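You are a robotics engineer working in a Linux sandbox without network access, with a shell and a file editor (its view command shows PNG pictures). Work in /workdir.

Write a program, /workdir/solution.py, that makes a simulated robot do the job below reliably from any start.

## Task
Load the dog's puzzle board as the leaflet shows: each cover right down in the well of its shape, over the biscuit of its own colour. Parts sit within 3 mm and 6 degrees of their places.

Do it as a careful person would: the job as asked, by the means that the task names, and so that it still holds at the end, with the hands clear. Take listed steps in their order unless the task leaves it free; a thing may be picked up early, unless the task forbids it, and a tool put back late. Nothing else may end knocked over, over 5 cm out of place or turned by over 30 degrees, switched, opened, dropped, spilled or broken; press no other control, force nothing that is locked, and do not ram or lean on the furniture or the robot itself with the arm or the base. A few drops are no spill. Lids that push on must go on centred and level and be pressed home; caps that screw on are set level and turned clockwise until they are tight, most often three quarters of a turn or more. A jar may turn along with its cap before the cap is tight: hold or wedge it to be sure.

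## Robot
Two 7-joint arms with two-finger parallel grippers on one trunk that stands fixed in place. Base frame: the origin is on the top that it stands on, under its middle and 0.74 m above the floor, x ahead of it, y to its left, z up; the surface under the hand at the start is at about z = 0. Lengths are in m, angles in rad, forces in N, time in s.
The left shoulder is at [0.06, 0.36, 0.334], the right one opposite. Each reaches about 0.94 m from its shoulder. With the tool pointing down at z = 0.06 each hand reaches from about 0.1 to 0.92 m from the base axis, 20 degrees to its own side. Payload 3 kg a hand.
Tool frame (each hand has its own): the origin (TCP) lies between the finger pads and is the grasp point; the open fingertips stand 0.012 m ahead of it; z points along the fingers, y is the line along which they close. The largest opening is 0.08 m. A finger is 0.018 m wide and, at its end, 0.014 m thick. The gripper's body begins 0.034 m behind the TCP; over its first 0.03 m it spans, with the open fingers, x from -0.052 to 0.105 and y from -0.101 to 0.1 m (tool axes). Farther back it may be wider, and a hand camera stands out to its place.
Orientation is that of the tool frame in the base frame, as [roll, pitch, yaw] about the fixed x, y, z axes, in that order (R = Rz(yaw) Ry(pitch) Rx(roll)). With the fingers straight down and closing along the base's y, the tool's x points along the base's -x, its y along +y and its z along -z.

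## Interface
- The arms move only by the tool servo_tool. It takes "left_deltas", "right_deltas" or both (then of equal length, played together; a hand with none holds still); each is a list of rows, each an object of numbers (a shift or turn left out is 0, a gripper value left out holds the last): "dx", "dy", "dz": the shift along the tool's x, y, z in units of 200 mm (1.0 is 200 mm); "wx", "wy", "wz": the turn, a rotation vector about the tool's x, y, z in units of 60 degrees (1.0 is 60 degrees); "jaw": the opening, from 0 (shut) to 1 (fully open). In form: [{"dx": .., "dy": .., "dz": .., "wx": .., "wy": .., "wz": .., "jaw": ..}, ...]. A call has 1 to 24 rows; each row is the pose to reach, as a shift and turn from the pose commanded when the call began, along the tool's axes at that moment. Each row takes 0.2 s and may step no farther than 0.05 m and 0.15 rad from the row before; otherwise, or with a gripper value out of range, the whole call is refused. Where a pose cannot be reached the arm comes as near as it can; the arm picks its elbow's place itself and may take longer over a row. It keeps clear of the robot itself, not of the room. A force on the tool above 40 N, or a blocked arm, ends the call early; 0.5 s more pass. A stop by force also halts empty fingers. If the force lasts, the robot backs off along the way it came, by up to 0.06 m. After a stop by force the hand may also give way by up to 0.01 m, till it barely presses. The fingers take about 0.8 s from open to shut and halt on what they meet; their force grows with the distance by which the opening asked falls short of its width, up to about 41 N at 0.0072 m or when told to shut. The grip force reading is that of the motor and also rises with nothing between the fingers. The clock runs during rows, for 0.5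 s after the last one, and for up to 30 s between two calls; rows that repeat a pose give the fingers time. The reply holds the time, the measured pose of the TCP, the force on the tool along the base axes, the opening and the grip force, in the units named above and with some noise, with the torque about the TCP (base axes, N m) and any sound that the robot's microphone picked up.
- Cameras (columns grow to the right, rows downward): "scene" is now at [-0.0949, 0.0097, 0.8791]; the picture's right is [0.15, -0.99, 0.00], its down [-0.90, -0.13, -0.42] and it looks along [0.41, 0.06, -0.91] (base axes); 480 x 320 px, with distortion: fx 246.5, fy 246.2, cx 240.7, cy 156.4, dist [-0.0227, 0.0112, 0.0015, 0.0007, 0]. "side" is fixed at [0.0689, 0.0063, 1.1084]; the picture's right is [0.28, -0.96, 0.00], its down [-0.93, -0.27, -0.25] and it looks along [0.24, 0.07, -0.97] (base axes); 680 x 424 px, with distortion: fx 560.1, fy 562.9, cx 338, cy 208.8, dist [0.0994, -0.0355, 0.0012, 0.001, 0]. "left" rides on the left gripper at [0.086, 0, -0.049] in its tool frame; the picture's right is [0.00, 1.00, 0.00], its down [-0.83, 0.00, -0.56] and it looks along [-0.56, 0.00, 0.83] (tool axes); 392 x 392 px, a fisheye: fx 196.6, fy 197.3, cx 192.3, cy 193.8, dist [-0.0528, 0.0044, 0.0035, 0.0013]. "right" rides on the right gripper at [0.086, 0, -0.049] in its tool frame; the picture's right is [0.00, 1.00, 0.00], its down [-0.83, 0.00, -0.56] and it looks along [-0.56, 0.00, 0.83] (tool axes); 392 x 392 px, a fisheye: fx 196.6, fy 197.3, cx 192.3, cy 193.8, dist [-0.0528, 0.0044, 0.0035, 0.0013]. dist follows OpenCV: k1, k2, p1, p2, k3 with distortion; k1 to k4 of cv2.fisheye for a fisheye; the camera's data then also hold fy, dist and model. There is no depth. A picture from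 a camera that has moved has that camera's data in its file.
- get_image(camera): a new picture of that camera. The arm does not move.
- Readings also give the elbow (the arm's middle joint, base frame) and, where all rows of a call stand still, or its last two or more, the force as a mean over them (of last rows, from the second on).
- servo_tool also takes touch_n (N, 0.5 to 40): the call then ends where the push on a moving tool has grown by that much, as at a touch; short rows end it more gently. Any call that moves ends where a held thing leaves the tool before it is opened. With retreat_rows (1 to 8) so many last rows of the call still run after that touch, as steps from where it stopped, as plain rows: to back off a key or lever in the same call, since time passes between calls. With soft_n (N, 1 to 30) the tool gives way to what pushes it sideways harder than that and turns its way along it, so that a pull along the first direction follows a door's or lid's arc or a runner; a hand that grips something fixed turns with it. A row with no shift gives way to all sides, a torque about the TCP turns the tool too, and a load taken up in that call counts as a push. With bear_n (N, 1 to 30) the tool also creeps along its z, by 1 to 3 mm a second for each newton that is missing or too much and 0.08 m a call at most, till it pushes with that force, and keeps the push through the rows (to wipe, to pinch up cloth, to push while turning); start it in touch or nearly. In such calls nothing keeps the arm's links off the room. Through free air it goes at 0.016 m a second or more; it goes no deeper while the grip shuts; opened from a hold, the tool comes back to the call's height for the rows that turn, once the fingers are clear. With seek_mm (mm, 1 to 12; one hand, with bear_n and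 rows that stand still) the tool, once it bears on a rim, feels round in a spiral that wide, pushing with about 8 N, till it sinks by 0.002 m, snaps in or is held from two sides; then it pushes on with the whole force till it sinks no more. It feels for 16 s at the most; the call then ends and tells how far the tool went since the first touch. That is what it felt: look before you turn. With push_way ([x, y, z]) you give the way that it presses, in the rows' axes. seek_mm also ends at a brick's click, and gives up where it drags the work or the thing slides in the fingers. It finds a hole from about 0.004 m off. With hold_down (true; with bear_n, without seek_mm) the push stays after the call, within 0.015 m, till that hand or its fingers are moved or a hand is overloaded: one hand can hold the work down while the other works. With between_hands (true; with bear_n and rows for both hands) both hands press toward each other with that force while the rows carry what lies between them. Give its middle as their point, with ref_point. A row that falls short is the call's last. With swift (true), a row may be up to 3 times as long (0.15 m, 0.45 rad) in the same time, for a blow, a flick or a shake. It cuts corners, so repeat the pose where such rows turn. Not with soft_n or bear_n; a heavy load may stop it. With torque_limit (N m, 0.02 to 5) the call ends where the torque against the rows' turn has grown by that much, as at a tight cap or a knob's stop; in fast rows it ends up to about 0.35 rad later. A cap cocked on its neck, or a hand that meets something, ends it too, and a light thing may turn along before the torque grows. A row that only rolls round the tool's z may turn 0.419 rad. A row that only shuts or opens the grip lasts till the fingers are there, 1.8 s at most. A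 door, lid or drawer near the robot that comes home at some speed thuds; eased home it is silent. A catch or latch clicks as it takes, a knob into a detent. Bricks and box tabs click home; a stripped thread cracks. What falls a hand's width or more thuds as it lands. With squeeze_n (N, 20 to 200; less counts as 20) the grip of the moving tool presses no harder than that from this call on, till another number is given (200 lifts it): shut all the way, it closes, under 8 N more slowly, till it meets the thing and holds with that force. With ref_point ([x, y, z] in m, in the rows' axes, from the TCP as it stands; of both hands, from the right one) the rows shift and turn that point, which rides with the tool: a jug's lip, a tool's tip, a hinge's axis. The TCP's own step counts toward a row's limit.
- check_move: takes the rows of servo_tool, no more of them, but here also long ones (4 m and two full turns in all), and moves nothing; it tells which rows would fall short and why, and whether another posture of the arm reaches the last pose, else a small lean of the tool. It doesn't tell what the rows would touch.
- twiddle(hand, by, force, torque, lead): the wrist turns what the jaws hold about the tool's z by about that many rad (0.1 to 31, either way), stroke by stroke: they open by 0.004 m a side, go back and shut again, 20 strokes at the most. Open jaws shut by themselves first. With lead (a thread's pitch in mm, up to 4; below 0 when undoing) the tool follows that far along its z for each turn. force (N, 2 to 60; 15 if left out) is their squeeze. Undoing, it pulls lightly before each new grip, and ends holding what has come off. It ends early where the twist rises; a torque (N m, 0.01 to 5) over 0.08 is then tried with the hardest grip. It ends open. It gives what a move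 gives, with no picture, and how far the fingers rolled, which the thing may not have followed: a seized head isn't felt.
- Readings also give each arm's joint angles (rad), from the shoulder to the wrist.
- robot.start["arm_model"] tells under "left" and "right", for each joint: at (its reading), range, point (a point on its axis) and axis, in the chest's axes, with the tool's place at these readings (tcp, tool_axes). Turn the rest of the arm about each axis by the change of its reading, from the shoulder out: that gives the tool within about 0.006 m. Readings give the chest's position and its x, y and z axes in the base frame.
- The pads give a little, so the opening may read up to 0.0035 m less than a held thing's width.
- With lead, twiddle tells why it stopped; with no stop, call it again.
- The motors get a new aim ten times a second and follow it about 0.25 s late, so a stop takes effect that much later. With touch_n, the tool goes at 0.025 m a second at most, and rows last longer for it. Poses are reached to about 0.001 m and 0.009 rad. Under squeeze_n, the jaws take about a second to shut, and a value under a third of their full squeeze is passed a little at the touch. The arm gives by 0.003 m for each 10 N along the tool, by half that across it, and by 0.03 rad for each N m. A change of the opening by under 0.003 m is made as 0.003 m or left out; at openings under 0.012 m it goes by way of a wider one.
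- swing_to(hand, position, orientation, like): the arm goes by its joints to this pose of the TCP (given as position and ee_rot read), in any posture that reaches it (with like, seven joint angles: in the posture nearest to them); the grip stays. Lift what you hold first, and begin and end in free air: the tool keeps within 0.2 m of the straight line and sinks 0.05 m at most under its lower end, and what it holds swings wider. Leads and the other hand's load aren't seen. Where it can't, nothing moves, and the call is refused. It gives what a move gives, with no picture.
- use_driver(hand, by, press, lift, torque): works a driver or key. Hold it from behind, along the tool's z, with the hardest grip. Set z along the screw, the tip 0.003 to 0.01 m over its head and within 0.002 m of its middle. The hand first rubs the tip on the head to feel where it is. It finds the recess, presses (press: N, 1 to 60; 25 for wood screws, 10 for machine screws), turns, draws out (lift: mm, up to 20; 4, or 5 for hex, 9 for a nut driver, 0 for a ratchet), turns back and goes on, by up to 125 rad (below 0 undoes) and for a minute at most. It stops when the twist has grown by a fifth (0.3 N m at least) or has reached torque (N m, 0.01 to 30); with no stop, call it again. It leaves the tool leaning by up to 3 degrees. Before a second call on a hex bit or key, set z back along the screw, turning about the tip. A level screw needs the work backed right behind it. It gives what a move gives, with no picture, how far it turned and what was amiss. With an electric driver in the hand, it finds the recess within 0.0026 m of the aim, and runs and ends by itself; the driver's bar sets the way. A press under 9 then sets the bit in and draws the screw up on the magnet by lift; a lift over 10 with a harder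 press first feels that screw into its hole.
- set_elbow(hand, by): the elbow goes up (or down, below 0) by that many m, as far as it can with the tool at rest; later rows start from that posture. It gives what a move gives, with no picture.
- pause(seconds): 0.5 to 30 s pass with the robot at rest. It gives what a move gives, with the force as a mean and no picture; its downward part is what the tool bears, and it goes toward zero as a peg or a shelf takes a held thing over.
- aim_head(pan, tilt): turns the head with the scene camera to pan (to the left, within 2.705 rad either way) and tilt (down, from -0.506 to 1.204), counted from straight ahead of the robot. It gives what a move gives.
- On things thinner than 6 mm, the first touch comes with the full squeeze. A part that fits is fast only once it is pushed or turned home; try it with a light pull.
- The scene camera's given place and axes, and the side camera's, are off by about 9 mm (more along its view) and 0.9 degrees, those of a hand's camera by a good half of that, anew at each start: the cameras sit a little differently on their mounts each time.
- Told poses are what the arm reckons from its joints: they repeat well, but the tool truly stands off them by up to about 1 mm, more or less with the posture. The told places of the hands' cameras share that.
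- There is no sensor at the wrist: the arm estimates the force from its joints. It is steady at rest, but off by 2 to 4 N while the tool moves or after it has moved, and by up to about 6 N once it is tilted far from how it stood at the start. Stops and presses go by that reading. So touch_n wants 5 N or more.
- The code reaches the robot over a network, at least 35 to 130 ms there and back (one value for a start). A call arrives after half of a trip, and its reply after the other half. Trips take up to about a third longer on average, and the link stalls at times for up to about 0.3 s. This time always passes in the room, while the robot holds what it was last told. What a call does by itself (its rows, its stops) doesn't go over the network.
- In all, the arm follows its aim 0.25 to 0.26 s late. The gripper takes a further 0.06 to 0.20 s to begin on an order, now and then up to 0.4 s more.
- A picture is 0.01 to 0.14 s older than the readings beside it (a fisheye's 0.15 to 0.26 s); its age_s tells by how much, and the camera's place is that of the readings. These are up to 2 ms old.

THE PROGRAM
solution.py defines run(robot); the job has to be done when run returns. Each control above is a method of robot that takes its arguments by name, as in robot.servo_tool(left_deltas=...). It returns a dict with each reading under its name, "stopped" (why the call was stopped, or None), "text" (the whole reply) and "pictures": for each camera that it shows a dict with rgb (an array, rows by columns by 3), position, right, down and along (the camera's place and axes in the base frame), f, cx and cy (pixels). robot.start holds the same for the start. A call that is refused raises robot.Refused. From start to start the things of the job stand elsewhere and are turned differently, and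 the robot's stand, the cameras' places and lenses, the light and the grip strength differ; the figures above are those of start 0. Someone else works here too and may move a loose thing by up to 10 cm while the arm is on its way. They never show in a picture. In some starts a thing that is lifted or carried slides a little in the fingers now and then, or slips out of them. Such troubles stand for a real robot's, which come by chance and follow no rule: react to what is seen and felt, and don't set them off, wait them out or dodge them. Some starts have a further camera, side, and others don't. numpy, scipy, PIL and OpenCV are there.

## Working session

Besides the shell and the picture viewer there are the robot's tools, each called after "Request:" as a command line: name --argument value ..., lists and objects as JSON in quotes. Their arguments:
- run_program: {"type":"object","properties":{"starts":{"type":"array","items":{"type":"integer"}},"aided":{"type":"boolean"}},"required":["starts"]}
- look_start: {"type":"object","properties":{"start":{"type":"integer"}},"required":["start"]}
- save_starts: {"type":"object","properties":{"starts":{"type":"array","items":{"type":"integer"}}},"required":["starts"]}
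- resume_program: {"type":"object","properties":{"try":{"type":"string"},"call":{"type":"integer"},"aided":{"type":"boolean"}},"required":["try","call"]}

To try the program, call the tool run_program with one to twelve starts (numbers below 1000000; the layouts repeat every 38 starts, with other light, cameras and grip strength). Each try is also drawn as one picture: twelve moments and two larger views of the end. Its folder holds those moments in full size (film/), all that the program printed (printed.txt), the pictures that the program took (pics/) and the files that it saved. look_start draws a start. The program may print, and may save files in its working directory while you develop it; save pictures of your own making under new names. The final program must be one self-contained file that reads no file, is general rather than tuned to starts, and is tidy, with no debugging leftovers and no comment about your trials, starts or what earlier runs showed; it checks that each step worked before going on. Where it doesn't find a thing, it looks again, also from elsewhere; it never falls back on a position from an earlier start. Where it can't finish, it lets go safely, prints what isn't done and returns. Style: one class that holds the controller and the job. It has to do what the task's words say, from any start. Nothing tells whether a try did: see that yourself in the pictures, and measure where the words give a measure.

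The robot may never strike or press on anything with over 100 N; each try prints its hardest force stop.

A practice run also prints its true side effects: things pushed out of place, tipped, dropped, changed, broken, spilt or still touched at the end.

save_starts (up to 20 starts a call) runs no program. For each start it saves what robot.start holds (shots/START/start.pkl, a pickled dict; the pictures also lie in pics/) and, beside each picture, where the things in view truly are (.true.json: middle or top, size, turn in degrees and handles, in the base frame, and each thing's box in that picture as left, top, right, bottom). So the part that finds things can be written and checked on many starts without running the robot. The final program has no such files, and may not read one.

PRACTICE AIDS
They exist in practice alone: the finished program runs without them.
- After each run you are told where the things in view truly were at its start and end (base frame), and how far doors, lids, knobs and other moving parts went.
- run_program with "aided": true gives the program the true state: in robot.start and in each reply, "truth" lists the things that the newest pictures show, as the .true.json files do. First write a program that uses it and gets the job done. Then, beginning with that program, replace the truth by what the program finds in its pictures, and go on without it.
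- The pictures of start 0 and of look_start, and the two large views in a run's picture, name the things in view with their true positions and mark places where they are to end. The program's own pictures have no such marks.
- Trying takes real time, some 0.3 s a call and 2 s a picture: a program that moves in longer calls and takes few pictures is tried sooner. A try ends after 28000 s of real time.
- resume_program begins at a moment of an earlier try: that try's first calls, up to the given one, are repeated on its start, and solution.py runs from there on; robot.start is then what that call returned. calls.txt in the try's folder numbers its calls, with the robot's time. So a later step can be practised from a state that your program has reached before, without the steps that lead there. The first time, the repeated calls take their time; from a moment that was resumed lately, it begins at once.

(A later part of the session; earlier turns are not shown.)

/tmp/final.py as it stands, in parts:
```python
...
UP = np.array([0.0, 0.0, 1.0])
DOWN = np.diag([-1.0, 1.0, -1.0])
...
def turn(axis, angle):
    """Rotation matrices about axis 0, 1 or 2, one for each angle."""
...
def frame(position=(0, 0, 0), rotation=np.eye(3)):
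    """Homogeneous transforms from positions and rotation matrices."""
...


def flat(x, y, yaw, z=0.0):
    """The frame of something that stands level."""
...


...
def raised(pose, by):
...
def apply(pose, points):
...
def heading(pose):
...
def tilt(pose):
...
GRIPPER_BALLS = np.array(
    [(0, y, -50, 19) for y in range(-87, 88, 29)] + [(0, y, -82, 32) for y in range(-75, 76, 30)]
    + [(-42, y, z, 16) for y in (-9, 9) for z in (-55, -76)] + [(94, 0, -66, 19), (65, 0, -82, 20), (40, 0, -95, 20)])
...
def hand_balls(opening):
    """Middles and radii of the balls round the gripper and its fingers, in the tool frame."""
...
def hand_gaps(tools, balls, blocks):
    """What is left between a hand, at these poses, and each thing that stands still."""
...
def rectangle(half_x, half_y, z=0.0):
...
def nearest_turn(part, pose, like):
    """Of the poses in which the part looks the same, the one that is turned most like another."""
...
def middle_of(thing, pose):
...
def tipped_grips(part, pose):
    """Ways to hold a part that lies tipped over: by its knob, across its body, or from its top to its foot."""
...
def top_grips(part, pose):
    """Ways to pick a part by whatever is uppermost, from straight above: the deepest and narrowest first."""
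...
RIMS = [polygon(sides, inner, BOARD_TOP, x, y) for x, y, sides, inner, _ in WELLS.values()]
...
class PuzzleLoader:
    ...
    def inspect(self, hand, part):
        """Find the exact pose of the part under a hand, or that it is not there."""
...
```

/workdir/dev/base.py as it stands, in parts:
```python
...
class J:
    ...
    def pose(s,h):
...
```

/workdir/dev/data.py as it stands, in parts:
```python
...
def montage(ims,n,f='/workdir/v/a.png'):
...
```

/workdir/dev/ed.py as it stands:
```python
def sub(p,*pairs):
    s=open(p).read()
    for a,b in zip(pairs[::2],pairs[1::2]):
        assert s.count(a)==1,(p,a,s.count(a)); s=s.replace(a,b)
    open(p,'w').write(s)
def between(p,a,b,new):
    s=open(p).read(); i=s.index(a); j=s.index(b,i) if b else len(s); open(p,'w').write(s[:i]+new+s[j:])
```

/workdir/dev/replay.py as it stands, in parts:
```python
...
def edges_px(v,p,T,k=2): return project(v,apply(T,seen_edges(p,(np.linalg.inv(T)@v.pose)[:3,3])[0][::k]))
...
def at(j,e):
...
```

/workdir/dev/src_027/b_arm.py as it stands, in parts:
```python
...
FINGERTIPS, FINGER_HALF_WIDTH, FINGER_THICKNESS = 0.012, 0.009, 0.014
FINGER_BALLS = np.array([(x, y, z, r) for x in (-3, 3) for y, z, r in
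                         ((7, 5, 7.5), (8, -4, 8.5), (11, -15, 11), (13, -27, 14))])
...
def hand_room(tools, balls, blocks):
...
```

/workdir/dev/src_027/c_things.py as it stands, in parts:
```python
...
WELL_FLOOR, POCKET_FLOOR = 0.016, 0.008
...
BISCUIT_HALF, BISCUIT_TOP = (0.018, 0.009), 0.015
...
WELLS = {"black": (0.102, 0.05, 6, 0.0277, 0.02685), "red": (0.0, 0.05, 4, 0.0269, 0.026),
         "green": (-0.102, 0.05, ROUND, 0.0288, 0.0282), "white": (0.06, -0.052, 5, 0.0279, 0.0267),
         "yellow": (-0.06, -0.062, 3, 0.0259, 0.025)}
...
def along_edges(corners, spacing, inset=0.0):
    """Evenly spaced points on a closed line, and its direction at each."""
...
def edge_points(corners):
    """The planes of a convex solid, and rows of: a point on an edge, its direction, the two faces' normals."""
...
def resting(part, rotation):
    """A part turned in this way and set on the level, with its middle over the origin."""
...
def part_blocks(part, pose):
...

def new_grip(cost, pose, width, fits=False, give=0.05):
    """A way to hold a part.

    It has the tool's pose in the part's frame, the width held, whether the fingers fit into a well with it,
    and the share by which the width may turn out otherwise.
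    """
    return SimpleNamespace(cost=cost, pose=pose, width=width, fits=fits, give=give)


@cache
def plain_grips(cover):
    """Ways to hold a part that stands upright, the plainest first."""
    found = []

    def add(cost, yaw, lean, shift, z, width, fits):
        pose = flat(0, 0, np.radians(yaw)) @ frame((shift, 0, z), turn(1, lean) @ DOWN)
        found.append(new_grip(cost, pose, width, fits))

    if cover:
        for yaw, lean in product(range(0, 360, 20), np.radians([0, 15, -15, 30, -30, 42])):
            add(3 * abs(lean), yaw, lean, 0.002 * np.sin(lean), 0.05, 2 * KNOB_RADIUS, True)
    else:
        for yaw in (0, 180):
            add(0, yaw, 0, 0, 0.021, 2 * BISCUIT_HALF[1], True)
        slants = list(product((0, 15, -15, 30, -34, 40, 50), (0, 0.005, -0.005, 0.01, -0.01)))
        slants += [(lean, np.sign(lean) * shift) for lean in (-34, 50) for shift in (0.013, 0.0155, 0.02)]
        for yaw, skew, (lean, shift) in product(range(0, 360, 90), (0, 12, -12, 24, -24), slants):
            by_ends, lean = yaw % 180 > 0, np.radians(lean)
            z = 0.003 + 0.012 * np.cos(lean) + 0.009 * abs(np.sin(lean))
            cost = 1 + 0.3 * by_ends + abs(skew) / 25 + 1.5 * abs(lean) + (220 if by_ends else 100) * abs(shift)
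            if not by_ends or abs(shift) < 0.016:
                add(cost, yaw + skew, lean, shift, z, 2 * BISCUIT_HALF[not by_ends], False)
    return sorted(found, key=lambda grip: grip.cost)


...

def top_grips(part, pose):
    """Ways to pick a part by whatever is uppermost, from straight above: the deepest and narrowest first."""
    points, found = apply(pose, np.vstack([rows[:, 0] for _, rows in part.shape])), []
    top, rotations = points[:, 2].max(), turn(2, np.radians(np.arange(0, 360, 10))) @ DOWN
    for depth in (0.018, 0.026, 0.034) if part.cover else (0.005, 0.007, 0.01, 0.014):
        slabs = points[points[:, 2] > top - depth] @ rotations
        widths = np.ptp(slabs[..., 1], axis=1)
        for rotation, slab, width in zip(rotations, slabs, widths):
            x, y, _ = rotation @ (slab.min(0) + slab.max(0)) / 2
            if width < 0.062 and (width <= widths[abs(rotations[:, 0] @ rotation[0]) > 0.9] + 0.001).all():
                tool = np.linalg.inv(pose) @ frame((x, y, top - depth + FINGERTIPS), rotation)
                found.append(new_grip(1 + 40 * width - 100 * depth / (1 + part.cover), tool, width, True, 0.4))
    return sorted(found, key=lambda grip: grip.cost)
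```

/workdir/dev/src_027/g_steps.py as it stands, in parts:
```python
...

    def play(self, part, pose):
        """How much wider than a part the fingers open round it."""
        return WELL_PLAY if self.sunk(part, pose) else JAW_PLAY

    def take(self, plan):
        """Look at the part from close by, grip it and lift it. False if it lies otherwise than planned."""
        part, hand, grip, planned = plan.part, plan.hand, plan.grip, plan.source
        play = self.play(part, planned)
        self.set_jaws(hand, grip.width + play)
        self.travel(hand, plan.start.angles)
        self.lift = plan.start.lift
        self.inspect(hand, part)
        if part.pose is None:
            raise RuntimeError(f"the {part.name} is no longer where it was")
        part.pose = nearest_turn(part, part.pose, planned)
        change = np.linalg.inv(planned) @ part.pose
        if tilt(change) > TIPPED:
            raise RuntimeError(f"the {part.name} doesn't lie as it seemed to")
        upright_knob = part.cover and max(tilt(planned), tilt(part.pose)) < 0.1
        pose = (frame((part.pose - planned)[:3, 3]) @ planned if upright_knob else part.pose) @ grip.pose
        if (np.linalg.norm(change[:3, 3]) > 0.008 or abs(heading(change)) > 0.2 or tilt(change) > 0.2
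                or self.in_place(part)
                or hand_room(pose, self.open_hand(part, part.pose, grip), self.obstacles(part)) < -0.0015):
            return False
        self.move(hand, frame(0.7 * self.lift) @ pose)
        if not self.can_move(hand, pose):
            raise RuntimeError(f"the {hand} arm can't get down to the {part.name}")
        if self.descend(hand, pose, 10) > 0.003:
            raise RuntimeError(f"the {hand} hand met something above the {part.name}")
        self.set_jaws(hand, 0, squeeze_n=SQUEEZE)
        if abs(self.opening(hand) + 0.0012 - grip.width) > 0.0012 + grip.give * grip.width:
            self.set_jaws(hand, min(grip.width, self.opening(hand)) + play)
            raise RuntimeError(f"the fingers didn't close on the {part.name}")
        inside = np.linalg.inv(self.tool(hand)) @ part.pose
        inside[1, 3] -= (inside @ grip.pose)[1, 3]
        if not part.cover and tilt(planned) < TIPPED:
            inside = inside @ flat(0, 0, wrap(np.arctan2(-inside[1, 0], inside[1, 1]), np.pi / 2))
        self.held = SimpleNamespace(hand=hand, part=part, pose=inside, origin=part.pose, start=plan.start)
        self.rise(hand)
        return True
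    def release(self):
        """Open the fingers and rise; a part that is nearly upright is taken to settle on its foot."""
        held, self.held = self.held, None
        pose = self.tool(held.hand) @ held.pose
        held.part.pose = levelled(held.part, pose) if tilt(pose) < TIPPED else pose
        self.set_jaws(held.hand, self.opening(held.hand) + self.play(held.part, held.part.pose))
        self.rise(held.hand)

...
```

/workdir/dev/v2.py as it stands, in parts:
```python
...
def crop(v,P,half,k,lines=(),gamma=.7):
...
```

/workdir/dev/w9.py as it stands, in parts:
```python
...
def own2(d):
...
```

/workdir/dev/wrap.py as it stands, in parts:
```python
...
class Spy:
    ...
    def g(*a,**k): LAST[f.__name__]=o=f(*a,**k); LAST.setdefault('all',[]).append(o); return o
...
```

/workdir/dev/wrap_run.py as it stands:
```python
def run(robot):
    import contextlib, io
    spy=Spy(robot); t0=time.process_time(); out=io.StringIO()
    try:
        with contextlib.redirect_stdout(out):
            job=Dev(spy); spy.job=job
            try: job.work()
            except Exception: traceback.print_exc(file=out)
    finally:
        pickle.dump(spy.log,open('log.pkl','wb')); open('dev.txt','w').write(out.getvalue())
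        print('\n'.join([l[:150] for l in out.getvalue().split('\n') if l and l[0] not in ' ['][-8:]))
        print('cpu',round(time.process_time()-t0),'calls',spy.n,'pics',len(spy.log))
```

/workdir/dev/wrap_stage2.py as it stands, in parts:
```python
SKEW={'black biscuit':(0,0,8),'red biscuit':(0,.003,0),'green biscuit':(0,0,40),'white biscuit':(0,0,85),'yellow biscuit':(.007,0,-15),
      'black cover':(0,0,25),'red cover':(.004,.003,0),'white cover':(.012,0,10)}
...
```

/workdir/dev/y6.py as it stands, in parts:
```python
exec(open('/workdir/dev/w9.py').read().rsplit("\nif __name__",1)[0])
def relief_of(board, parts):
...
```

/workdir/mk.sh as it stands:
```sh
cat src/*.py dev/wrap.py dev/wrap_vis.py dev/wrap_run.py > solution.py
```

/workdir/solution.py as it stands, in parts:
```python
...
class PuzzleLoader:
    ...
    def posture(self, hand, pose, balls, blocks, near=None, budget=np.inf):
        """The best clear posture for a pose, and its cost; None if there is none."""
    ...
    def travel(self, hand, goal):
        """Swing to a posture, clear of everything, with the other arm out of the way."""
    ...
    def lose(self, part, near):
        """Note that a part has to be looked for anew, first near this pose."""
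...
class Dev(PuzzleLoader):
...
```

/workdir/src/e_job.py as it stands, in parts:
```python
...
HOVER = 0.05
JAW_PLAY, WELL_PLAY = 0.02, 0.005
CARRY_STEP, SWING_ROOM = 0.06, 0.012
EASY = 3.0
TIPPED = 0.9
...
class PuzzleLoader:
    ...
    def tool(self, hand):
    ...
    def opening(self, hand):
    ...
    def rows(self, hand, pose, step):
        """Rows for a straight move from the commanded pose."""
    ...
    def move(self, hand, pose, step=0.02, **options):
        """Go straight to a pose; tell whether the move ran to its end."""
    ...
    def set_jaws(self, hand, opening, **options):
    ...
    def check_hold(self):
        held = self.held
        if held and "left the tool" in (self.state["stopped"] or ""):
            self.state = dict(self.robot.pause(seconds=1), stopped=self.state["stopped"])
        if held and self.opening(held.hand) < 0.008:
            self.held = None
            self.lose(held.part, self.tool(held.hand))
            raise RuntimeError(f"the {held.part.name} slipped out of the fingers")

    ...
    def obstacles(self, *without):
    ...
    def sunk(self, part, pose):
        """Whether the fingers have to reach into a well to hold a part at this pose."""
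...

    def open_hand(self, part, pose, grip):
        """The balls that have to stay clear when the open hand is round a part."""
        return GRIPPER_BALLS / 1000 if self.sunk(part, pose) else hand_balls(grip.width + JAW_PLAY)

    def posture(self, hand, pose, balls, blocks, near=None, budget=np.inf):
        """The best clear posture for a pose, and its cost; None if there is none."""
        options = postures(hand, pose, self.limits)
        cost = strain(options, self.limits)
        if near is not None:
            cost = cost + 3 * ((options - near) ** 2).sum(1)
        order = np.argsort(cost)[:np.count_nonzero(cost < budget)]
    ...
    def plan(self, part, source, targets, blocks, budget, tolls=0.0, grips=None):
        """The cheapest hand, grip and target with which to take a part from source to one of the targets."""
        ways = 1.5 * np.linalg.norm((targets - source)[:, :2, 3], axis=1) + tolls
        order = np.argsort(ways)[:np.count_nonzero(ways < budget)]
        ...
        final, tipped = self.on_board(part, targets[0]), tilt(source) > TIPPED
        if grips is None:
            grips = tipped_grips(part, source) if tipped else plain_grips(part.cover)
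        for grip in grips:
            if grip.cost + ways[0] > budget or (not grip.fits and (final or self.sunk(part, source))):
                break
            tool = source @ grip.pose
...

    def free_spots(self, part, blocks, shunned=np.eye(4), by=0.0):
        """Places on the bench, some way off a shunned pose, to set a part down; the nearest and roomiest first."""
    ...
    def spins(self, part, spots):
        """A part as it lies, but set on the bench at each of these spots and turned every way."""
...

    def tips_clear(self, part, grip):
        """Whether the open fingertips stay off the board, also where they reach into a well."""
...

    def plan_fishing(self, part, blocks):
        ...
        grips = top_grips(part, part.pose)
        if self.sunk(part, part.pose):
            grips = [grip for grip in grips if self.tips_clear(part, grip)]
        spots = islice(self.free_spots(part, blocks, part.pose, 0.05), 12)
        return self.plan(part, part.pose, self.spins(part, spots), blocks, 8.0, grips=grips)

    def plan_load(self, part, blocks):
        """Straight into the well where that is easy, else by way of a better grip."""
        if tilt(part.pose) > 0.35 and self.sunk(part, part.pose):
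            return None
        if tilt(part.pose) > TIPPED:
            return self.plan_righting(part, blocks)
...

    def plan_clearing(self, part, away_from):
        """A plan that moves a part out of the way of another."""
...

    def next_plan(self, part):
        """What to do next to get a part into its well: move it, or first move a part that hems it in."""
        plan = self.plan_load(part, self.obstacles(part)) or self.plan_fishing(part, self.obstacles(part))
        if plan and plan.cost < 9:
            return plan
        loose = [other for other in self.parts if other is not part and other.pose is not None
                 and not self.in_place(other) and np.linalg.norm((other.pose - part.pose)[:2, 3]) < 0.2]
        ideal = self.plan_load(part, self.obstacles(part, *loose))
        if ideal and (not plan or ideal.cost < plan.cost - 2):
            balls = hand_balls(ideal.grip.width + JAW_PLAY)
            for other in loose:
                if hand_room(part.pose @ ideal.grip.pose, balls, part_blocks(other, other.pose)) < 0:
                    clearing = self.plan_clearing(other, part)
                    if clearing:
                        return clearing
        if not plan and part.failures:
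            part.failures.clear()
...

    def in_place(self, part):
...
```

```bash
cd /workdir && cat dev/replay.py | head -40; cat dev/y9.py
```

```text
exec(open('/workdir/dev/v2.py').read().rsplit("\nif __name__",1)[0])
np.set_printoptions(precision=1,suppress=True,linewidth=170)
LIM=pickle.load(open('/workdir/shots/0/start.pkl','rb'))['arm_model']
class Fake:
    Refused=KeyError
    def __init__(s,e): s.e=e; s.start=dict(e['state'],arm_model=LIM)
    def pause(s,**k): return s.e['state']
    def get_image(s,camera): return dict(pictures={camera:s.e['pic']})
def perr(p,A,T):
    d=np.r_[1000*(A-T)[:3,3],0 if p.sides==ROUND else np.degrees(wrap(heading(A)-heading(T),2*np.pi/p.sides))]; return d
def job_for(L):
    K={}
    for e in L[::-1]: K.update(e['T'])
    j=PuzzleLoader(Fake(L[0])); j.mounts=L[0]['m']; j.board=L[0]['b']; toys=K['dog toys carton']
    j.room=[K['leaflet']@flat(0,-.0885,0),toys,K.get('dog leads carton',flat(.005,-.89,0)@toys)]; j.P={p.name:p for p in j.parts}
    return j
def goto(j,e):
    j.robot.e=e; j.state=e['state']
    j.held=e['held'] and SimpleNamespace(hand=e['cam'],part=j.P[e['held'][0]],pose=e['held'][1])
def edges_px(v,p,T,k=2): return project(v,apply(T,seen_edges(p,(np.linalg.inv(T)@v.pose)[:3,3])[0][::k]))
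def show(j,v,p,T,est,label,size=240,ev=None):
    P=T[:3,3]+UP*p.middle[2]; half=int(np.linalg.norm(np.vstack(outlines(v,p,T))-project(v,P[None]),axis=1).max()*1.5)
    lines=[(edges_px(v,p,T,3),(255,0,0))]+([(edges_px(v,p,est,2),(0,255,255))] if est is not None else [])
    k=max(1,round(size/2/half)); a=cv2.resize(crop(v,P,half,k,lines),(size,size),interpolation=cv2.INTER_AREA)
    w=SimpleNamespace(**vars(v)); w.rgb=np.dstack([127+127*(j.evidence(v,p) if ev is None else ev)]*3)
    b=cv2.resize(crop(w,P,half,k,lines[:1],1),(size,size)); cv2.putText(a,label,(3,14),0,.45,(255,255,255)); return np.vstack([a,b])
def own(s):
    L=run_log(s); known={}
    for e in L:
        T=true_poses(e['truth'] or [],known); known.update(T); e['T']=T; e['known']=dict(known); e['m']=L[-1]['mounts']; e['b']=L[min(8,len(L)-1)]['board']
    j=job_for(L); return L,j
def at(j,e):
    goto(j,e); j.board=e['board']
    for p in j.parts: p.pose=e['parts'][p.name]
    return j.look(e['cam'])
exec(open('/workdir/dev/y8.py').read().rsplit("\nif __name__",1)[0])
from itertools import combinations
for d,want in (('runs/025_start115',(58,)),('runs/026_start118',(65,108,104))):
    L,j,G=groups(d,4,175)
    for (n,c,t),I in G.items():
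        if t not in want: continue
        p=j.P[n]; W={i:unit(np.array(c)-L[i]['pic']['position']) for i in I}
        q=min(combinations(I,3),key=lambda q:max(W[a]@W[b] for a,b in combinations(q,2))+.5*max(W[a][2] for a in q))
        it=iter(q); j.look_at=lambda *a:at(j,L[next(it)]); at(j,L[q[0]]); p.pose=flat(c[0],c[1],0,.02)
        def look_at(*a): keep=p.pose; v=at(j,L[next(it)]); p.pose=keep; return v
        j.look_at=look_at; t0=time.time(); j.study(p); t1=time.time(); B=j.obstacles(p); p.failures=[]
        show=lambda pl:pl and f'{pl.hand} c{pl.cost:.1f} w{1000*pl.grip.width:.0f} tip z {1000*(pl.source@pl.grip.pose@(0,0,.012,1))[2]:.0f} lean {np.degrees(np.arccos(-(pl.source@pl.grip.pose)[2,2])):.0f}'
        print(n,t,judge(p,L[q[0]],p.pose),f'{t1-t0:.1f}s top {1000*apply(p.pose,p.corners)[:,2].max():.0f} sunk',j.sunk(p,p.pose),'| load',show(j.plan_load(p,B)),'| fish',show(j.plan_fishing(p,B)),len(top_grips(p,p.pose)),f'{time.time()-t1:.0f}s')
```

```bash
cd /workdir && cat > dev/z1.py <<'P'
exec(open('/workdir/dev/w9.py').read().rsplit("\nif __name__",1)[0])
L,j=own2('runs/027_start121'); p=j.P['black biscuit']
e=L[12]; at(j,e); print(np.linalg.inv(j.board)@p.pose*1000)
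G=top_grips(p,p.pose); print(len(G),[(round(g.cost,2),round(g.width*1000,1),round((p.pose@g.pose@(0,0,.012,1))[2]*1000,1),j.tips_clear(p,g),round(np.degrees(heading(np.linalg.inv(j.board)@p.pose@g.pose)))) for g in G])
ims=[]
for i in (9,10,11):
    v=at(j,L[i]); ims.append(cv2.resize(crop(v,middle_of(p,e['parts'][p.name]),70,3,[(edges_px(v,p,e['parts'][p.name],4),(0,255,255))]),(400,400)))
L,j=own2('runs/027_start120'); p=j.P['white biscuit']
for i in (29,31,32):
    v=at(j,L[i]); T=L[33]['parts'][p.name]; ims.append(cv2.resize(crop(v,middle_of(p,T),70,3,[]),(400,400)))
montage(ims,3)
P
OMP_NUM_THREADS=1 python dev/z1.py; grep -n "def montage" -A5 dev/*.py | head
```

```text
[[-987.5   13.7 -157.1  103.1]
 [-157.5  -34.7  986.9   38.9]
 [   8.   999.3   36.4   18.1]
 [   0.     0.     0.  1000. ]]
32 [(np.float64(0.26), np.float64(16.5), np.float64(13.5), np.False_, 13), (np.float64(0.26), np.float64(16.5), np.float64(13.5), np.False_, -167), (np.float64(0.29), np.float64(17.2), np.float64(13.5), np.False_, 3), (np.float64(0.29), np.float64(17.2), np.float64(13.5), np.False_, -177), (np.float64(0.66), np.float64(16.4), np.float64(17.5), np.False_, 13), (np.float64(0.66), np.float64(16.4), np.float64(17.5), np.False_, -167), (np.float64(0.68), np.float64(17.1), np.float64(17.5), np.False_, 3), (np.float64(0.68), np.float64(17.1), np.float64(17.5), np.False_, -177), (np.float64(0.95), np.float64(16.3), np.float64(20.5), np.False_, 13), (np.float64(0.95), np.float64(16.3), np.float64(20.5), np.False_, -167), (np.float64(0.98), np.float64(16.9), np.float64(20.5), np.False_, 3), (np.float64(0.98), np.float64(16.9), np.float64(20.5), np.False_, -177), (np.float64(1.03), np.float64(35.8), np.float64(13.5), np.False_, -77), (np.float64(1.03), np.float64(35.8), np.float64(13.5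), np.False_, 103), (np.float64(1.04), np.float64(36.1), np.float64(13.5), np.False_, 93), (np.float64(1.04), np.float64(36.1), np.float64(13.5), np.False_, -87), (np.float64(1.15), np.float64(16.2), np.float64(22.5), np.False_, 13), (np.float64(1.15), np.float64(16.2), np.float64(22.5), np.False_, -167), (np.float64(1.18), np.float64(16.9), np.float64(22.5), np.False_, 3), (np.float64(1.18), np.float64(16.9), np.float64(22.5), np.False_, -177), (np.float64(1.43), np.float64(35.8), np.float64(17.5), np.False_, -77), (np.float64(1.43), np.float64(35.8), np.float64(17.5), np.False_, 103), (np.float64(1.44), np.float64(36.0), np.float64(17.5), np.False_, 93), (np.float64(1.44), np.float64(36.0), np.float64(17.5), np.False_, -87), (np.float64(1.73), np.float64(35.8), np.float64(20.5), np.False_, -77), (np.float64(1.73), np.float64(35.8), np.float64(20.5), np.False_, 103), (np.float64(1.74), np.float64(36.0), np.float64(20.5), np.False_, 93), (np.float64(1.74), np.float64(36.0), np.float64(20.5), np.False_, -87), (np.float64(1.93), np.float64(35.7), np.float64(22.5), np.False_, -77), (np.float64(1.93), np.float64(35.7), np.float64(22.5), np.False_, 103), (np.float64(1.94), np.float64(36.0), np.float64(22.5), np.False_, -87), (np.float64(1.94), np.float64(36.0), np.float64(22.5), np.False_, 93)]
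dev/data.py:10:def montage(ims,n,f='/workdir/v/a.png'):
dev/data.py-11-    ims=list(ims); ims+=[0*ims[0]]*(-len(ims)%n)
dev/data.py-12-    cv2.imwrite(f,np.vstack([np.hstack(ims[i:i+n]) for i in range(0,len(ims),n)])[...,::-1])
```

View /workdir/v/a.png

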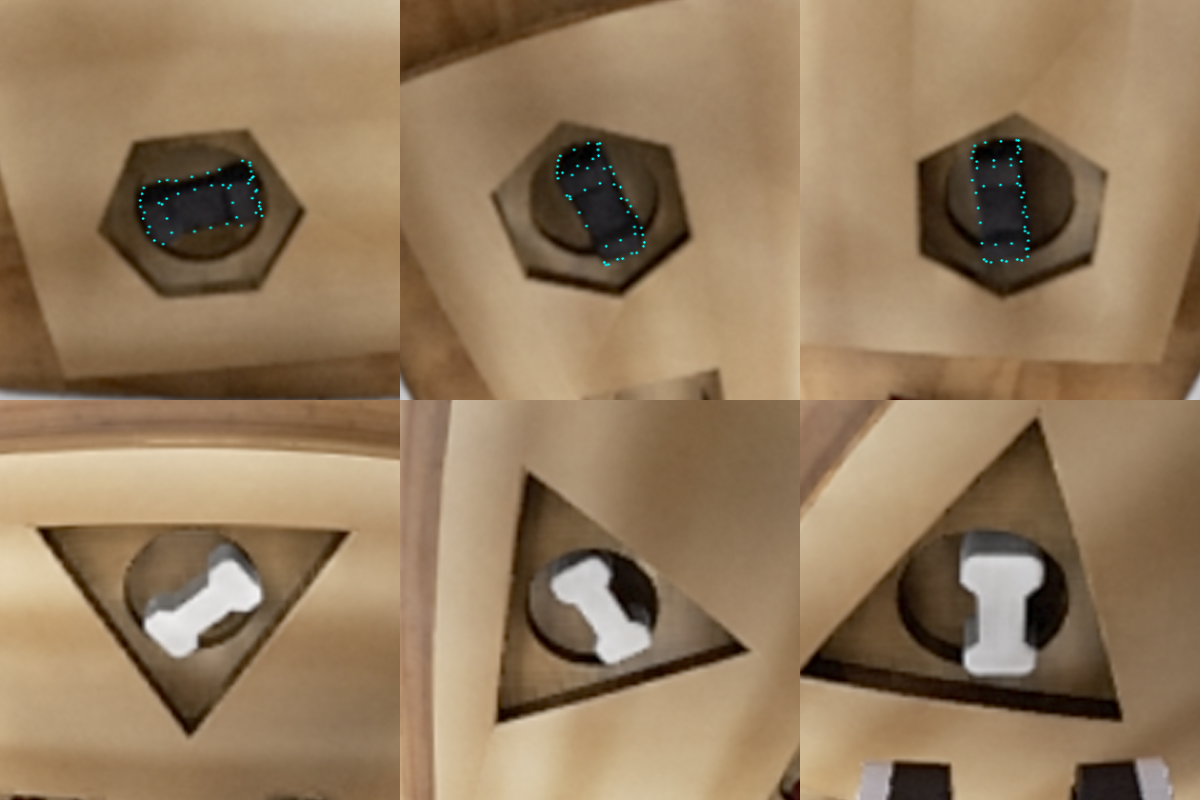

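```bash
cd /workdir && for f in runs/0{1[5-9],2}*/dev.txt; do n=$(grep -c "slipped out" $f); m=$(grep -c "final=" $f); echo -n "${f:5:3}_${f:14:3}:$n/$m "; done; echo; grep -h -B1 -A3 "slipped out" runs/0{1[5-9],2}*/dev.txt | grep -E "STOP|slipped|inspect|STUDY" | sed -e 's/; the commanded.*//' -e 's/the held thing left the tool//' -e 's/^ *\[[0-9]*\] //' -e 's/Trouble: the //' -e 's/ slipped out of the fingers//' -e 's/stopped //' | cut -c1-90 | awk '/^STOP/{printf "\n"} {printf "%s | ", $0}' | cut -c1-190
```

```text
016_46/:0/32 016_62/:1/13 016_65/:1/13 016_66/:0/12 016_69/:0/13 016_72/:0/15 017_101:0/14 017_102:0/25 017_103:2/30 017_104:0/15 018_103:1/7 019_103:0/4 020_102:0/28 020_104:0/30 021_103:1/14 021_105:0/15 021_106:1/15 021_107:0/14 021_62/:0/20 021_65/:0/13 022_103:0/5 023_108:0/15 023_109:3/19 023_110:0/16 023_111:3/14 023_62/:1/17 023_65/:0/13 024_112:1/20 024_113:0/20 025_114:0/19 025_115:0/21 026_116:0/36 026_117:0/32 026_118:1/79 026_119:1/45 027_120:0/65 027_121:2/31 027_122:0/34 027_123:1/29 

STOP servo_tool in row 10 (right hand):  | the green biscuit | 
STOP servo_tool in row 3 (left hand):  | the yellow biscuit | the white cover | p40 inspect NOT SEEN (array([ 0.331,  0.345, -0.025]), 122) | 
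STOP swing_to (right hand):  | the yellow cover | p67 inspect share 0.83 err [ 0.8  0.5  0.  -1.2] tilt 0 | 
STOP swing_to (right hand):  | the yellow cover | p7 inspect share 0.77 err [-0.2  1.   0.  -0.5] tilt 0 | 
STOP servo_tool in row 3 (left hand):  | white cover | p38 inspect ODD est tilt 120 true 122 [0.433 0.412 0.025] centre err [0.2 1.1 2.4] share 0 | 
STOP servo_tool in row 3 (left hand):  | yellow cover | p43 inspect share 0.83 err [-0.   0.2  0.  -0.1] tilt 0 | red cover | p32 inspect share 0.88 err [ 1.5 -0.6  0.  -0.5] tilt 0 | 
STOP swing_to (left hand):  | green cover | p38 inspect share 0.86 err [ 0.5 -0.2 -0.   0. ] tilt 0 | 
STOP swing_to (right hand):  | yellow cover | p47 inspect share 0.89 err [-0.5 -0.4  0.  -0.7] tilt 0 | 
STOP swing_to (right hand):  | white biscuit | p20 inspect share 0.88 err [0.2 0.3 0.  0.1] tilt 0 | 
STOP swing_to (right hand):  | white biscuit | p22 inspect SEAT est [-1.4 46.5 18.  24.3] ok=False true [-2.1 46.9 18.  24. ] share 0.86  | 
STOP servo_tool in row 2 (left hand):  | yellow biscuit | p30 inspect share 0.82 err [-0.3  0.2  0.  -0.4] tilt 0 | 
STOP swing_to (left hand):  | white cover | p43 inspect share 0.79 err [ 0.5 -1.1  0.  -0.8] tilt 0 | 
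STOP servo_tool in row 2 (left hand):  | white biscuit | p30 inspect share 0.83 err [ 0.5  0.7  0.  -0.3] tilt 0 | green cover | p87 inspect ODD est tilt 89 true 90 [ 0.365 -0.158  0.029] ce
STOP swing_to (left hand):  | white cover | p78 inspect ODD est tilt 122 true 122 [0.476 0.592 0.024] centre err [-0.5 -2.3  1.7] shar | 
STOP swing_to (right hand):  | yellow cover | p87 inspect share 0.87 err [-0.4  0.2  0.  -0.1] tilt 0 | 
STOP servo_tool in row 3 (left hand):  | black cover | p55 STUDY black cover was 0 est tilt 7 true 6 [0.491 0.049 0.053] err [-0.8 -0.6 -0.4] bes | p56 inspect ODD est tilt 7 true 6 [0.491 0
```

```bash
cd /workdir && cat > dev/z2.py <<'P'
exec(open('/workdir/dev/w9.py').read().rsplit("\nif __name__",1)[0])
L,j=own2('runs/027_start123'); p=j.P['yellow cover']
e=L[89]; at(j,e); planned=p.pose; tool=j.tool('right'); print('tool z',tool[:3,2].round(2)*100, tool[:3,3]*1000)
print('planned lowest',1000*apply(planned,p.corners)[:,2].min())
v=j.inspect('right',p); P=nearest_turn(p,p.pose,planned); print('seen lowest',1000*apply(P,p.corners)[:,2].min(),(P-planned)[:3,3]*1000)
G=tipped_grips(p,planned); g=min(G,key=lambda g:np.linalg.norm((planned@g.pose)[:3,:3]-tool[:3,:3]))
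for Q in (planned,P):
    T=Q@g.pose; tips=apply(T,rectangle(.009,.021+.014,.012)); B=hand_balls(.042)
    print('tips z',tips[:,2]*1000,'room',1000*hand_gaps(T,B,j.obstacles(p)).min(), 'low balls',np.sort((apply(T,B[:,:3])[:,2]-B[:,3])*1000)[:4],np.argsort((apply(T,B[:,:3])[:,2]-B[:,3]))[:4],len(GRIPPER_BALLS))
P
OMP_NUM_THREADS=1 python dev/z2.py; grep -h "passed its limit" runs/0*/dev.txt | wc -l;  grep -l "passed its limit" runs/0*/dev.txt
```

```text
tool z [-60. -45. -66.] [ 267.4 -142.9   64.2]
planned lowest -2.5787687333936398
seen lowest -2.8932092699527345 [-0.1  2.5 -1. ]
tips z [12.8 14.4  0.9 -0.7] room 1.0497231080703848 low balls [1.  2.3 3.4 3.8] [28 20 13 15] 20
tips z [12.6 12.2 -1.3 -1. ] room 0.311768093978395 low balls [0.3 0.6 2.  2.1] [20 28 15 13] 20
1
runs/027_start123/dev.txt
```

```bash
cd /workdir && python - <<'P'
exec(open('dev/ed.py').read())
between('src/c_things.py','def new_grip(','@cache\ndef plain_grips','''def new_grip(cost, pose, width, fits=False, play=JAW_PLAY, give=0.05):
    """A way to hold a part.

    It has the tool's pose in the part's frame, the width held, whether the part can be put into its well with it,
    the opening with which the fingers come, and the share by which the width may turn out otherwise.
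    """
    return SimpleNamespace(cost=cost, pose=pose, width=width, fits=fits, opening=width + play, give=give)


''')
between('src/c_things.py','def top_grips(',None,'''def top_grips(part, pose, walls=np.zeros((0, 3))):
    """Ways to pick a part by whatever is uppermost, from straight above, with the fingers between it and the walls."""
    points, found = apply(pose, np.vstack([rows[:, 0] for _, rows in part.shape])), []
    top, rotations = points[:, 2].max(), turn(2, np.radians(np.arange(0, 360, 8))) @ DOWN
    for depth in (0.018, 0.026, 0.034) if part.cover else (0.0058, 0.008, 0.011, 0.014):
        if len(walls) and top - depth < WELL_FLOOR + 0.0005:
            break
        slabs = points[points[:, 2] > top - depth] @ rotations
        widths = np.ptp(slabs[..., 1], axis=1)
        for (rotation, slab), shift in product(zip(rotations, slabs), (0, 0.003, -0.003, 0.006, -0.006)):
            x = (slab[:, 0].min() + slab[:, 0].max()) / 2 + shift
            held, rim = (some[abs(some[:, 0] - x) < FINGER_HALF_WIDTH + 0.001, 1] for some in (slab, walls @ rotation))
            if len(held) < 10:
                continue
            y, width = (held.min() + held.max()) / 2, np.ptp(held)
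            room = np.array([np.min(side * (rim - y), where=side * (rim - y) > 0, initial=1) for side in (1, -1)])
            play = np.minimum((room - width / 2 - FINGER_THICKNESS) / 2, 0.003 if len(walls) else JAW_PLAY / 2)
            skew = max(width - widths[abs(rotations[:, 0] @ rotation[0]) > 0.88].min(), 0)
            if width < 0.06 and skew < 0.01 and play.min() > 0:
                tool = frame(rotation @ (x, y + (play[0] - play[1]) / 2, depth - top - FINGERTIPS), rotation)
                cost = 1 + 40 * width + 100 * (skew + abs(shift) - depth / (1 + part.cover)) + 0.002 / play.min()
                found.append(new_grip(cost, np.linalg.inv(pose) @ tool, width, False, play.sum(), 0.4))
    return sorted(found, key=lambda grip: grip.cost)


''')
sub('src/b_arm.py',"FINGER_BALLS = np","JAW_PLAY, WELL_PLAY = 0.02, 0.005\nFINGER_BALLS = np")
sub('src/e_job.py',"JAW_PLAY, WELL_PLAY = 0.02, 0.005\n","",
'''    def open_hand(self, part, pose, grip):
        """The balls that have to stay clear when the open hand is round a part."""
        return GRIPPER_BALLS / 1000 if self.sunk(part, pose) else hand_balls(grip.width + JAW_PLAY)
''','''    def open_hand(self, part, pose, grip):
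        """The balls that have to stay clear when the open hand is round a part."""
        return GRIPPER_BALLS / 1000 if self.sunk(part, pose) else hand_balls(grip.opening)

    def grips(self, part, pose):
        """The ways to hold a part that suit how and where it lies."""
        if self.sunk(part, pose):
            return top_grips(part, pose, apply(self.board, np.vstack([along_edges(rim, 0.0005)[0] for rim in RIMS])))
        return tipped_grips(part, pose) if tilt(pose) > TIPPED else plain_grips(part.cover)
''',
'''        if grips is None:
            grips = tipped_grips(part, source) if tipped else plain_grips(part.cover)
        for grip in grips:
            if grip.cost + ways[0] > budget or (not grip.fits and (final or self.sunk(part, source))):
''','''        for grip in self.grips(part, source) if grips is None else grips:
            if grip.cost + ways[0] > budget or (final and not grip.fits):
''',
"balls = hand_balls(ideal.grip.width + JAW_PLAY)\n            for other in loose:\n                if hand_room(part.pose @ ideal.grip.pose, balls, part_blocks(other, other.pose)) < 0:\n                    clearing = self.plan_clearing(other, part)\n                    if clearing:\n                        return clearing\n",
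"tool, balls = part.pose @ ideal.grip.pose, hand_balls(ideal.grip.opening)\n            for other in loose:\n                hems = hand_room(tool, balls, part_blocks(other, other.pose)) < 0\n                if hems and (clearing := self.plan_aside(other, part.pose, 0.18)):\n                    return clearing\n")
between('src/e_job.py','    def tips_clear(','    def plan_load(','''    def plan_aside(self, part, shunned, by, grips=None):
        """Put a part on the bench as it lies, some way off a shunned pose."""
        blocks = self.obstacles(part)
        spots = islice(self.free_spots(part, blocks, shunned, by), 20)
        return self.plan(part, part.pose, self.spins(part, spots), blocks, 8.0, grips=grips)

''')
between('src/e_job.py','    def plan_clearing(','        if plan and plan.cost < 9','''    def next_plan(self, part):
        """What to do next to get a part into its well: move it, or first move a part that is in the way."""
        loose = [other for other in self.parts if other is not part and other.pose is not None
                 and not self.in_place(other)]
        seat = self.board @ part.seat
        for other in loose:
            if np.linalg.norm((middle_of(other, other.pose) - seat[:3, 3])[:2]) < other.size + 0.02:
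                return self.plan_aside(other, seat, 0.1)
        plan = self.plan_load(part, self.obstacles(part))
        if not plan and not self.sunk(part, part.pose):
            plan = self.plan_aside(part, part.pose, 0.05, top_grips(part, part.pose))
''')
sub('src/e_job.py','''        loose = [other for other in self.parts if other is not part and other.pose is not None
                 and not self.in_place(other) and np.linalg.norm((other.pose - part.pose)[:2, 3]) < 0.2]
''','''        loose = [other for other in loose if np.linalg.norm((other.pose - part.pose)[:2, 3]) < 0.2]
''',
'''        if tilt(part.pose) > 0.35 and self.sunk(part, part.pose):
            return None
''','''        if self.sunk(part, part.pose):
            return self.plan_aside(part, part.pose, 0.05)
''')
between('src/g_steps.py','    def play(','    def take(','')
sub('src/g_steps.py','''        play = self.play(part, planned)
        self.set_jaws(hand, grip.width + play)
''','''        self.set_jaws(hand, grip.opening)
''',
'''        self.move(hand, frame(0.7 * self.lift) @ pose)
''','''        tips = apply(pose, rectangle(FINGER_HALF_WIDTH, grip.opening / 2 + FINGER_THICKNESS, FINGERTIPS))
        pose = raised(pose, max(0.002 - tips[:, 2].min(), 0))
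        self.move(hand, frame(0.7 * self.lift) @ pose)
''',
"min(grip.width, self.opening(hand)) + play)","min(self.opening(hand) + JAW_PLAY, grip.opening))",
'''        self.set_jaws(held.hand, self.opening(held.hand) + self.play(held.part, held.part.pose))
''','''        play = WELL_PLAY if self.sunk(held.part, held.part.pose) else JAW_PLAY
        self.set_jaws(held.hand, self.opening(held.hand) + play)
''')
P
sed -n '/def next_plan/,/def in_place/p' src/e_job.py; head -5 dev/v2.py; cat > dev/z3.py <<'P'
exec(open('/workdir/dev/w9.py').read().rsplit("\nif __name__",1)[0])
def tell(j,p,pl):
    if not pl: return None
    T=np.linalg.inv(j.board)@pl.source@pl.grip.pose
    return f'{pl.part.name} {pl.hand} c{pl.cost:.1f} g{pl.grip.cost:.1f} w{1000*pl.grip.width:.1f} open {1000*pl.grip.opening:.1f} tcp {(1000*T[:3,3]).round(1)} yaw {np.degrees(heading(T)):.0f}'
for d,n,i in (('runs/027_start121','black biscuit',12),('runs/027_start120','white biscuit',33)):
    L,j=own2(d); p=j.P[n]; at(j,L[i]); t=time.time(); print(n,(np.linalg.inv(j.board)@p.pose)[:3,3]*1000,np.degrees(heading(np.linalg.inv(j.board)@p.pose)),tell(j,p,j.next_plan(p)),len(j.grips(p,p.pose)),round(time.time()-t,1))
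print(tell(j,p,j.next_plan(j.P['yellow biscuit'])))
rng=np.random.default_rng(0)
for w,(x,y,*_) in WELLS.items():
    o=[]
    for k in range(24):
        yaw=rng.uniform(0,6.3); P=j.board@flat(x,y,yaw,.008)@flat(rng.uniform(-1.5,1.5)/1000,rng.uniform(-3.5,3.5)/1000,0)
        if k%4==3: P=P@resting(p,p.tipped[0])
        G=j.grips(p,P); o.append(round(float(1000*(G[0].opening-G[0].width)),1) if G else None)
    print(w,o)
P
OMP_NUM_THREADS=1 python dev/z3.py
```

```text
    def next_plan(self, part):
        """What to do next to get a part into its well: move it, or first move a part that is in the way."""
        loose = [other for other in self.parts if other is not part and other.pose is not None
                 and not self.in_place(other)]
        seat = self.board @ part.seat
        for other in loose:
            if np.linalg.norm((middle_of(other, other.pose) - seat[:3, 3])[:2]) < other.size + 0.02:
                return self.plan_aside(other, seat, 0.1)
        plan = self.plan_load(part, self.obstacles(part))
        if not plan and not self.sunk(part, part.pose):
            plan = self.plan_aside(part, part.pose, 0.05, top_grips(part, part.pose))
        if plan and plan.cost < 9:
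            return plan
        loose = [other for other in loose if np.linalg.norm((other.pose - part.pose)[:2, 3]) < 0.2]
        ideal = self.plan_load(part, self.obstacles(part, *loose))
        if ideal and (not plan or ideal.cost < plan.cost - 2):
            tool, balls = part.pose @ ideal.grip.pose, hand_balls(ideal.grip.opening)
            for other in loose:
                hems = hand_room(tool, balls, part_blocks(other, other.pose)) < 0
                if hems and (clearing := self.plan_aside(other, part.pose, 0.18)):
                    return clearing
        if not plan and part.failures:
            part.failures.clear()
            return self.next_plan(part)
        return plan

    def in_place(self, part):
exec(open('/workdir/dev/v1.py').read().rsplit("\nif __name__",1)[0])
def load_run(s):
    L=run_log(s); f=os.path.dirname(L[0]['file'])+'/../cal.pkl'
    if not os.path.exists(f): pickle.dump(calib(L,False)[:2],open(f,'wb'))
    b,m=pickle.load(open(f,'rb')); known={}
black biscuit [103.1  38.9  18.1] -170.93888379514917 black biscuit right c3.4 g2.5 w14.0 open 18.4 tcp [104.7  48.   31.5] yaw 7 58 0.3
white biscuit [-63.2 -59.    8. ] 41.18265489190189 white biscuit right c7.0 g6.0 w18.6 open 21.3 tcp [-56.7 -56.3  29.1] yaw 54 4 0.2
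white biscuit right c7.0 g6.0 w18.6 open 21.3 tcp [-56.7 -56.3  29.1] yaw 54
black [4.6, 4.5, 3.7, 3.7, 4.4, 4.4, 4.3, 5.2, 3.6, 4.7, 4.4, 4.8, 4.4, 4.5, 3.8, 5.1, 2.4, 2.2, 4.4, 4.1, 2.8, 2.2, 3.4, 4.2]
red [2.8, 2.3, 2.8, 4.9, 3.1, 2.3, 2.2, 4.9, 2.9, 2.4, 2.5, 4.5, 3.1, 3.5, 3.5, 4.0, 2.4, 2.3, 4.1, 4.4, 2.3, 3.1, 3.1, 4.6]
green [3.4, 2.8, 2.9, 5.2, 3.2, 4.1, 3.3, 4.7, 4.8, 3.1, 3.9, 5.0, 4.0, 4.2, 4.5, 5.7, 3.2, 4.2, 4.1, 5.0, 2.7, 4.6, 2.7, 5.6]
white [3.6, 3.8, 4.0, 4.6, 4.0, 4.2, 4.0, 4.2, 4.0, 4.3, 4.0, 5.0, 4.8, 3.2, 3.7, 5.2, 4.1, 4.1, 4.2, 4.6, 3.7, 4.3, 3.7, 5.4]
yellow [4.9, 3.9, 5.1, 6.0, 5.5, 6.0, 2.9, 4.7, 5.3, 6.0, 4.8, 6.0, 4.1, 4.3, 5.2, 5.6, 6.0, 4.5, 5.4, 4.9, 6.0, 3.5, 4.5, 5.3]
```

```bash
cd /workdir && python - <<'P'
exec(open('dev/ed.py').read())
sub('src/c_things.py','''    points, found = apply(pose, np.vstack([rows[:, 0] for _, rows in part.shape])), []
''','''    shape = part.shape if part.cover else [edge_points(np.vstack([part.foot, part.foot + UP * BISCUIT_TOP]))]
    points, found = apply(pose, np.vstack([rows[:, 0] for _, rows in shape])), []
''',"0.002 / play.min()","0.001 / play.min()")
sub('src/e_job.py',"self.spins(part, spots), blocks, 8.0, grips=grips)","self.spins(part, spots), blocks, 9.0, grips=grips)")
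P
OMP_NUM_THREADS=1 python dev/z3.py
```

```text
black biscuit [103.1  38.9  18.1] -170.93888379514917 black biscuit right c3.3 g2.4 w15.5 open 19.2 tcp [104.8  47.6  28.8] yaw 7 36 0.3
white biscuit [-63.2 -59.    8. ] 41.18265489190189 None 0 0.1
None
black [3.3, 3.7, 2.9, 3.6, 3.2, 4.2, 3.1, 4.4, None, 3.8, 3.4, 4.1, 3.6, 3.3, 3.0, 4.3, 2.8, None, 4.1, 4.1, None, 2.9, 3.1, 3.5]
red [2.0, 2.0, 2.1, 4.2, 2.3, 1.8, 2.0, 4.2, 3.1, 2.1, 1.8, 3.8, 2.2, 2.5, 3.3, 3.4, 2.3, 1.9, 4.0, 3.6, 1.7, 2.3, 2.3, 4.3]
green [3.2, 3.7, 3.4, 4.5, 3.4, 3.8, 3.2, 4.0, 4.0, 3.8, 3.6, 4.3, 3.6, 3.8, 3.6, 4.9, 3.0, 3.5, 3.8, 4.9, 3.3, 4.1, 3.4, 5.1]
white [2.6, 2.8, 3.1, 4.5, 3.2, 4.0, 4.0, 3.5, 4.0, 4.0, 3.7, 4.4, 4.0, 2.9, 3.8, 4.5, 3.2, 3.1, 3.6, 3.9, 1.8, 3.7, 3.7, 4.7]
yellow [3.8, 4.8, 4.4, 5.4, 4.5, 4.1, None, 4.6, 4.4, 3.2, 3.9, 5.9, 3.1, 3.6, 4.7, 4.8, 4.5, 4.1, 4.0, 4.2, 5.4, 3.4, 3.5, 4.7]
```

```bash
cd /workdir && python - <<'P'
exec(open('dev/ed.py').read())
sub('src/c_things.py',"play.min() > 0:","play.min() > -0.0005:",
"""                cost = 1 + 40 * width + 100 * (skew + abs(shift) - depth / (1 + part.cover)) + 0.001 / play.min()
""","""                tight = 1500 * max(0.002 - play.min(), 0)
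                cost = 1 + tight + 40 * width + 100 * (skew + abs(shift) - depth / (1 + part.cover))
""","FINGER_HALF_WIDTH + 0.001, 1]","FINGER_HALF_WIDTH, 1]")
P
OMP_NUM_THREADS=1 python dev/z3.py; cat dev/wrap_stage2.py 2>/dev/null | head -30; ls dev/wrap*
```

```text
black biscuit [103.1  38.9  18.1] -170.93888379514917 black biscuit right c3.7 g2.7 w15.5 open 19.2 tcp [104.8  47.5  28.8] yaw 7 81 0.4
white biscuit [-63.2 -59.    8. ] 41.18265489190189 white biscuit right c6.1 g5.2 w30.2 open 31.9 tcp [-57.5 -56.1  29.2] yaw 6 2 0.2
white biscuit right c6.1 g5.2 w30.2 open 31.9 tcp [-57.5 -56.1  29.2] yaw 6
black [3.5, 3.4, 3.3, 4.2, 3.4, 4.2, 3.3, 4.6, 3.2, 3.9, 3.6, 4.5, 3.5, 3.5, 3.5, 4.7, 3.3, 3.3, 4.2, 4.5, 3.1, 3.2, 3.2, 3.6]
red [2.4, 2.5, 2.4, 4.2, 2.8, 2.2, 2.6, 4.8, 4.2, 2.6, 2.4, 4.0, 2.5, 2.7, 3.2, 3.8, 3.5, 2.4, 4.3, 3.9, 2.3, 3.2, 2.5, 5.0]
green [3.4, 3.9, 3.6, 4.8, 3.6, 4.1, 3.6, 4.2, 4.4, 4.0, 4.1, 4.5, 3.8, 3.9, 4.0, 5.2, 3.2, 3.9, 4.2, 5.1, 3.4, 4.3, 3.6, 5.5]
white [3.2, 3.5, 3.8, 5.0, 3.4, 3.8, 4.3, 4.0, 4.5, 4.5, 3.9, 4.8, 4.4, 2.1, 4.1, 5.3, 4.6, 3.4, 4.2, 4.0, 2.8, 4.4, 3.7, 4.7]
yellow [4.3, 5.0, 4.9, 5.9, 5.0, 4.4, 2.5, 4.7, 4.9, 5.0, 4.0, 6.0, 3.2, 3.6, 4.8, 5.5, 5.1, 4.3, 5.2, 4.7, 5.9, 3.4, 3.6, 5.3]
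SKEW={'black biscuit':(0,0,8),'red biscuit':(0,.003,0),'green biscuit':(0,0,40),'white biscuit':(0,0,85),'yellow biscuit':(.007,0,-15),
      'black cover':(0,0,25),'red cover':(.004,.003,0),'white cover':(.012,0,10)}
_insert=Dev.insert
def insert(s):
    part=s.held.part; k=SKEW.pop(part.name,None)
    if k is None: return _insert(s)
    hand=s.held.hand; s.sight(hand,1); print('   STAGE',part.name,k)
    seat=nearest_turn(part,s.board@part.seat,s.tool(hand)@s.held.pose)@flat(k[0],k[1],np.radians(k[2])); pose=seat@np.linalg.inv(s.held.pose)
    s.move(hand,raised(pose,.04)); s.descend(hand,raised(pose,-.003),6); s.release()
Dev.insert=insert
dev/wrap.py
dev/wrap_drop.py
dev/wrap_run.py
dev/wrap_stage.py
dev/wrap_stage2.py
dev/wrap_stage3.py
dev/wrap_truth.py
dev/wrap_vis.py
```

```bash
cd /workdir && cat > dev/wrap_well.py <<'P'
from collections import Counter
DROPPED=Counter(); _put=Dev.put; _load=Dev.load; _carry=Dev.carry
def put(s,plan):
    part=plan.part
    if DROPPED[part.name]>=2 or not plan.final: return _put(s,plan)
    DROPPED[part.name]+=1; rng=np.random.default_rng(int(s.state['t']*100)); h=plan.hand
    free=[p for p in s.parts[:5] if not s.in_place(p)]
    for _ in range(60):
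        q=free[-1] if rng.random()<.35 else free[rng.integers(len(free))]
        T=s.board@q.seat@flat(*rng.normal(0,rng.choice([.0015,.004]),2),rng.uniform(-3.14,3.14),.024); B=s.obstacles(part)
        o=s.posture(h,T@np.linalg.inv(s.held.pose),hand_balls(.04),B,budget=1.2)
        if o: break
    else: return _put(s,plan)
    s.travel(h,o.angles); s.held=None; s.set_jaws(h,s.opening(h)+.02); s.lose(part,s.tool(h))
    print('   DROP',part.name,q.colour,(np.linalg.inv(s.board)@T)[:3,3].round(3)); raise RuntimeError('staged drop')
Dev.put=put
def load(s,part):
    if not part.cover and s.robot.n<1300: _load(s,part)
Dev.load=load
P
sh mk.sh && cat dev/wrap_well.py >> solution.py && python -c "import ast;ast.parse(open('solution.py').read())"
```

```text
(no output)
```

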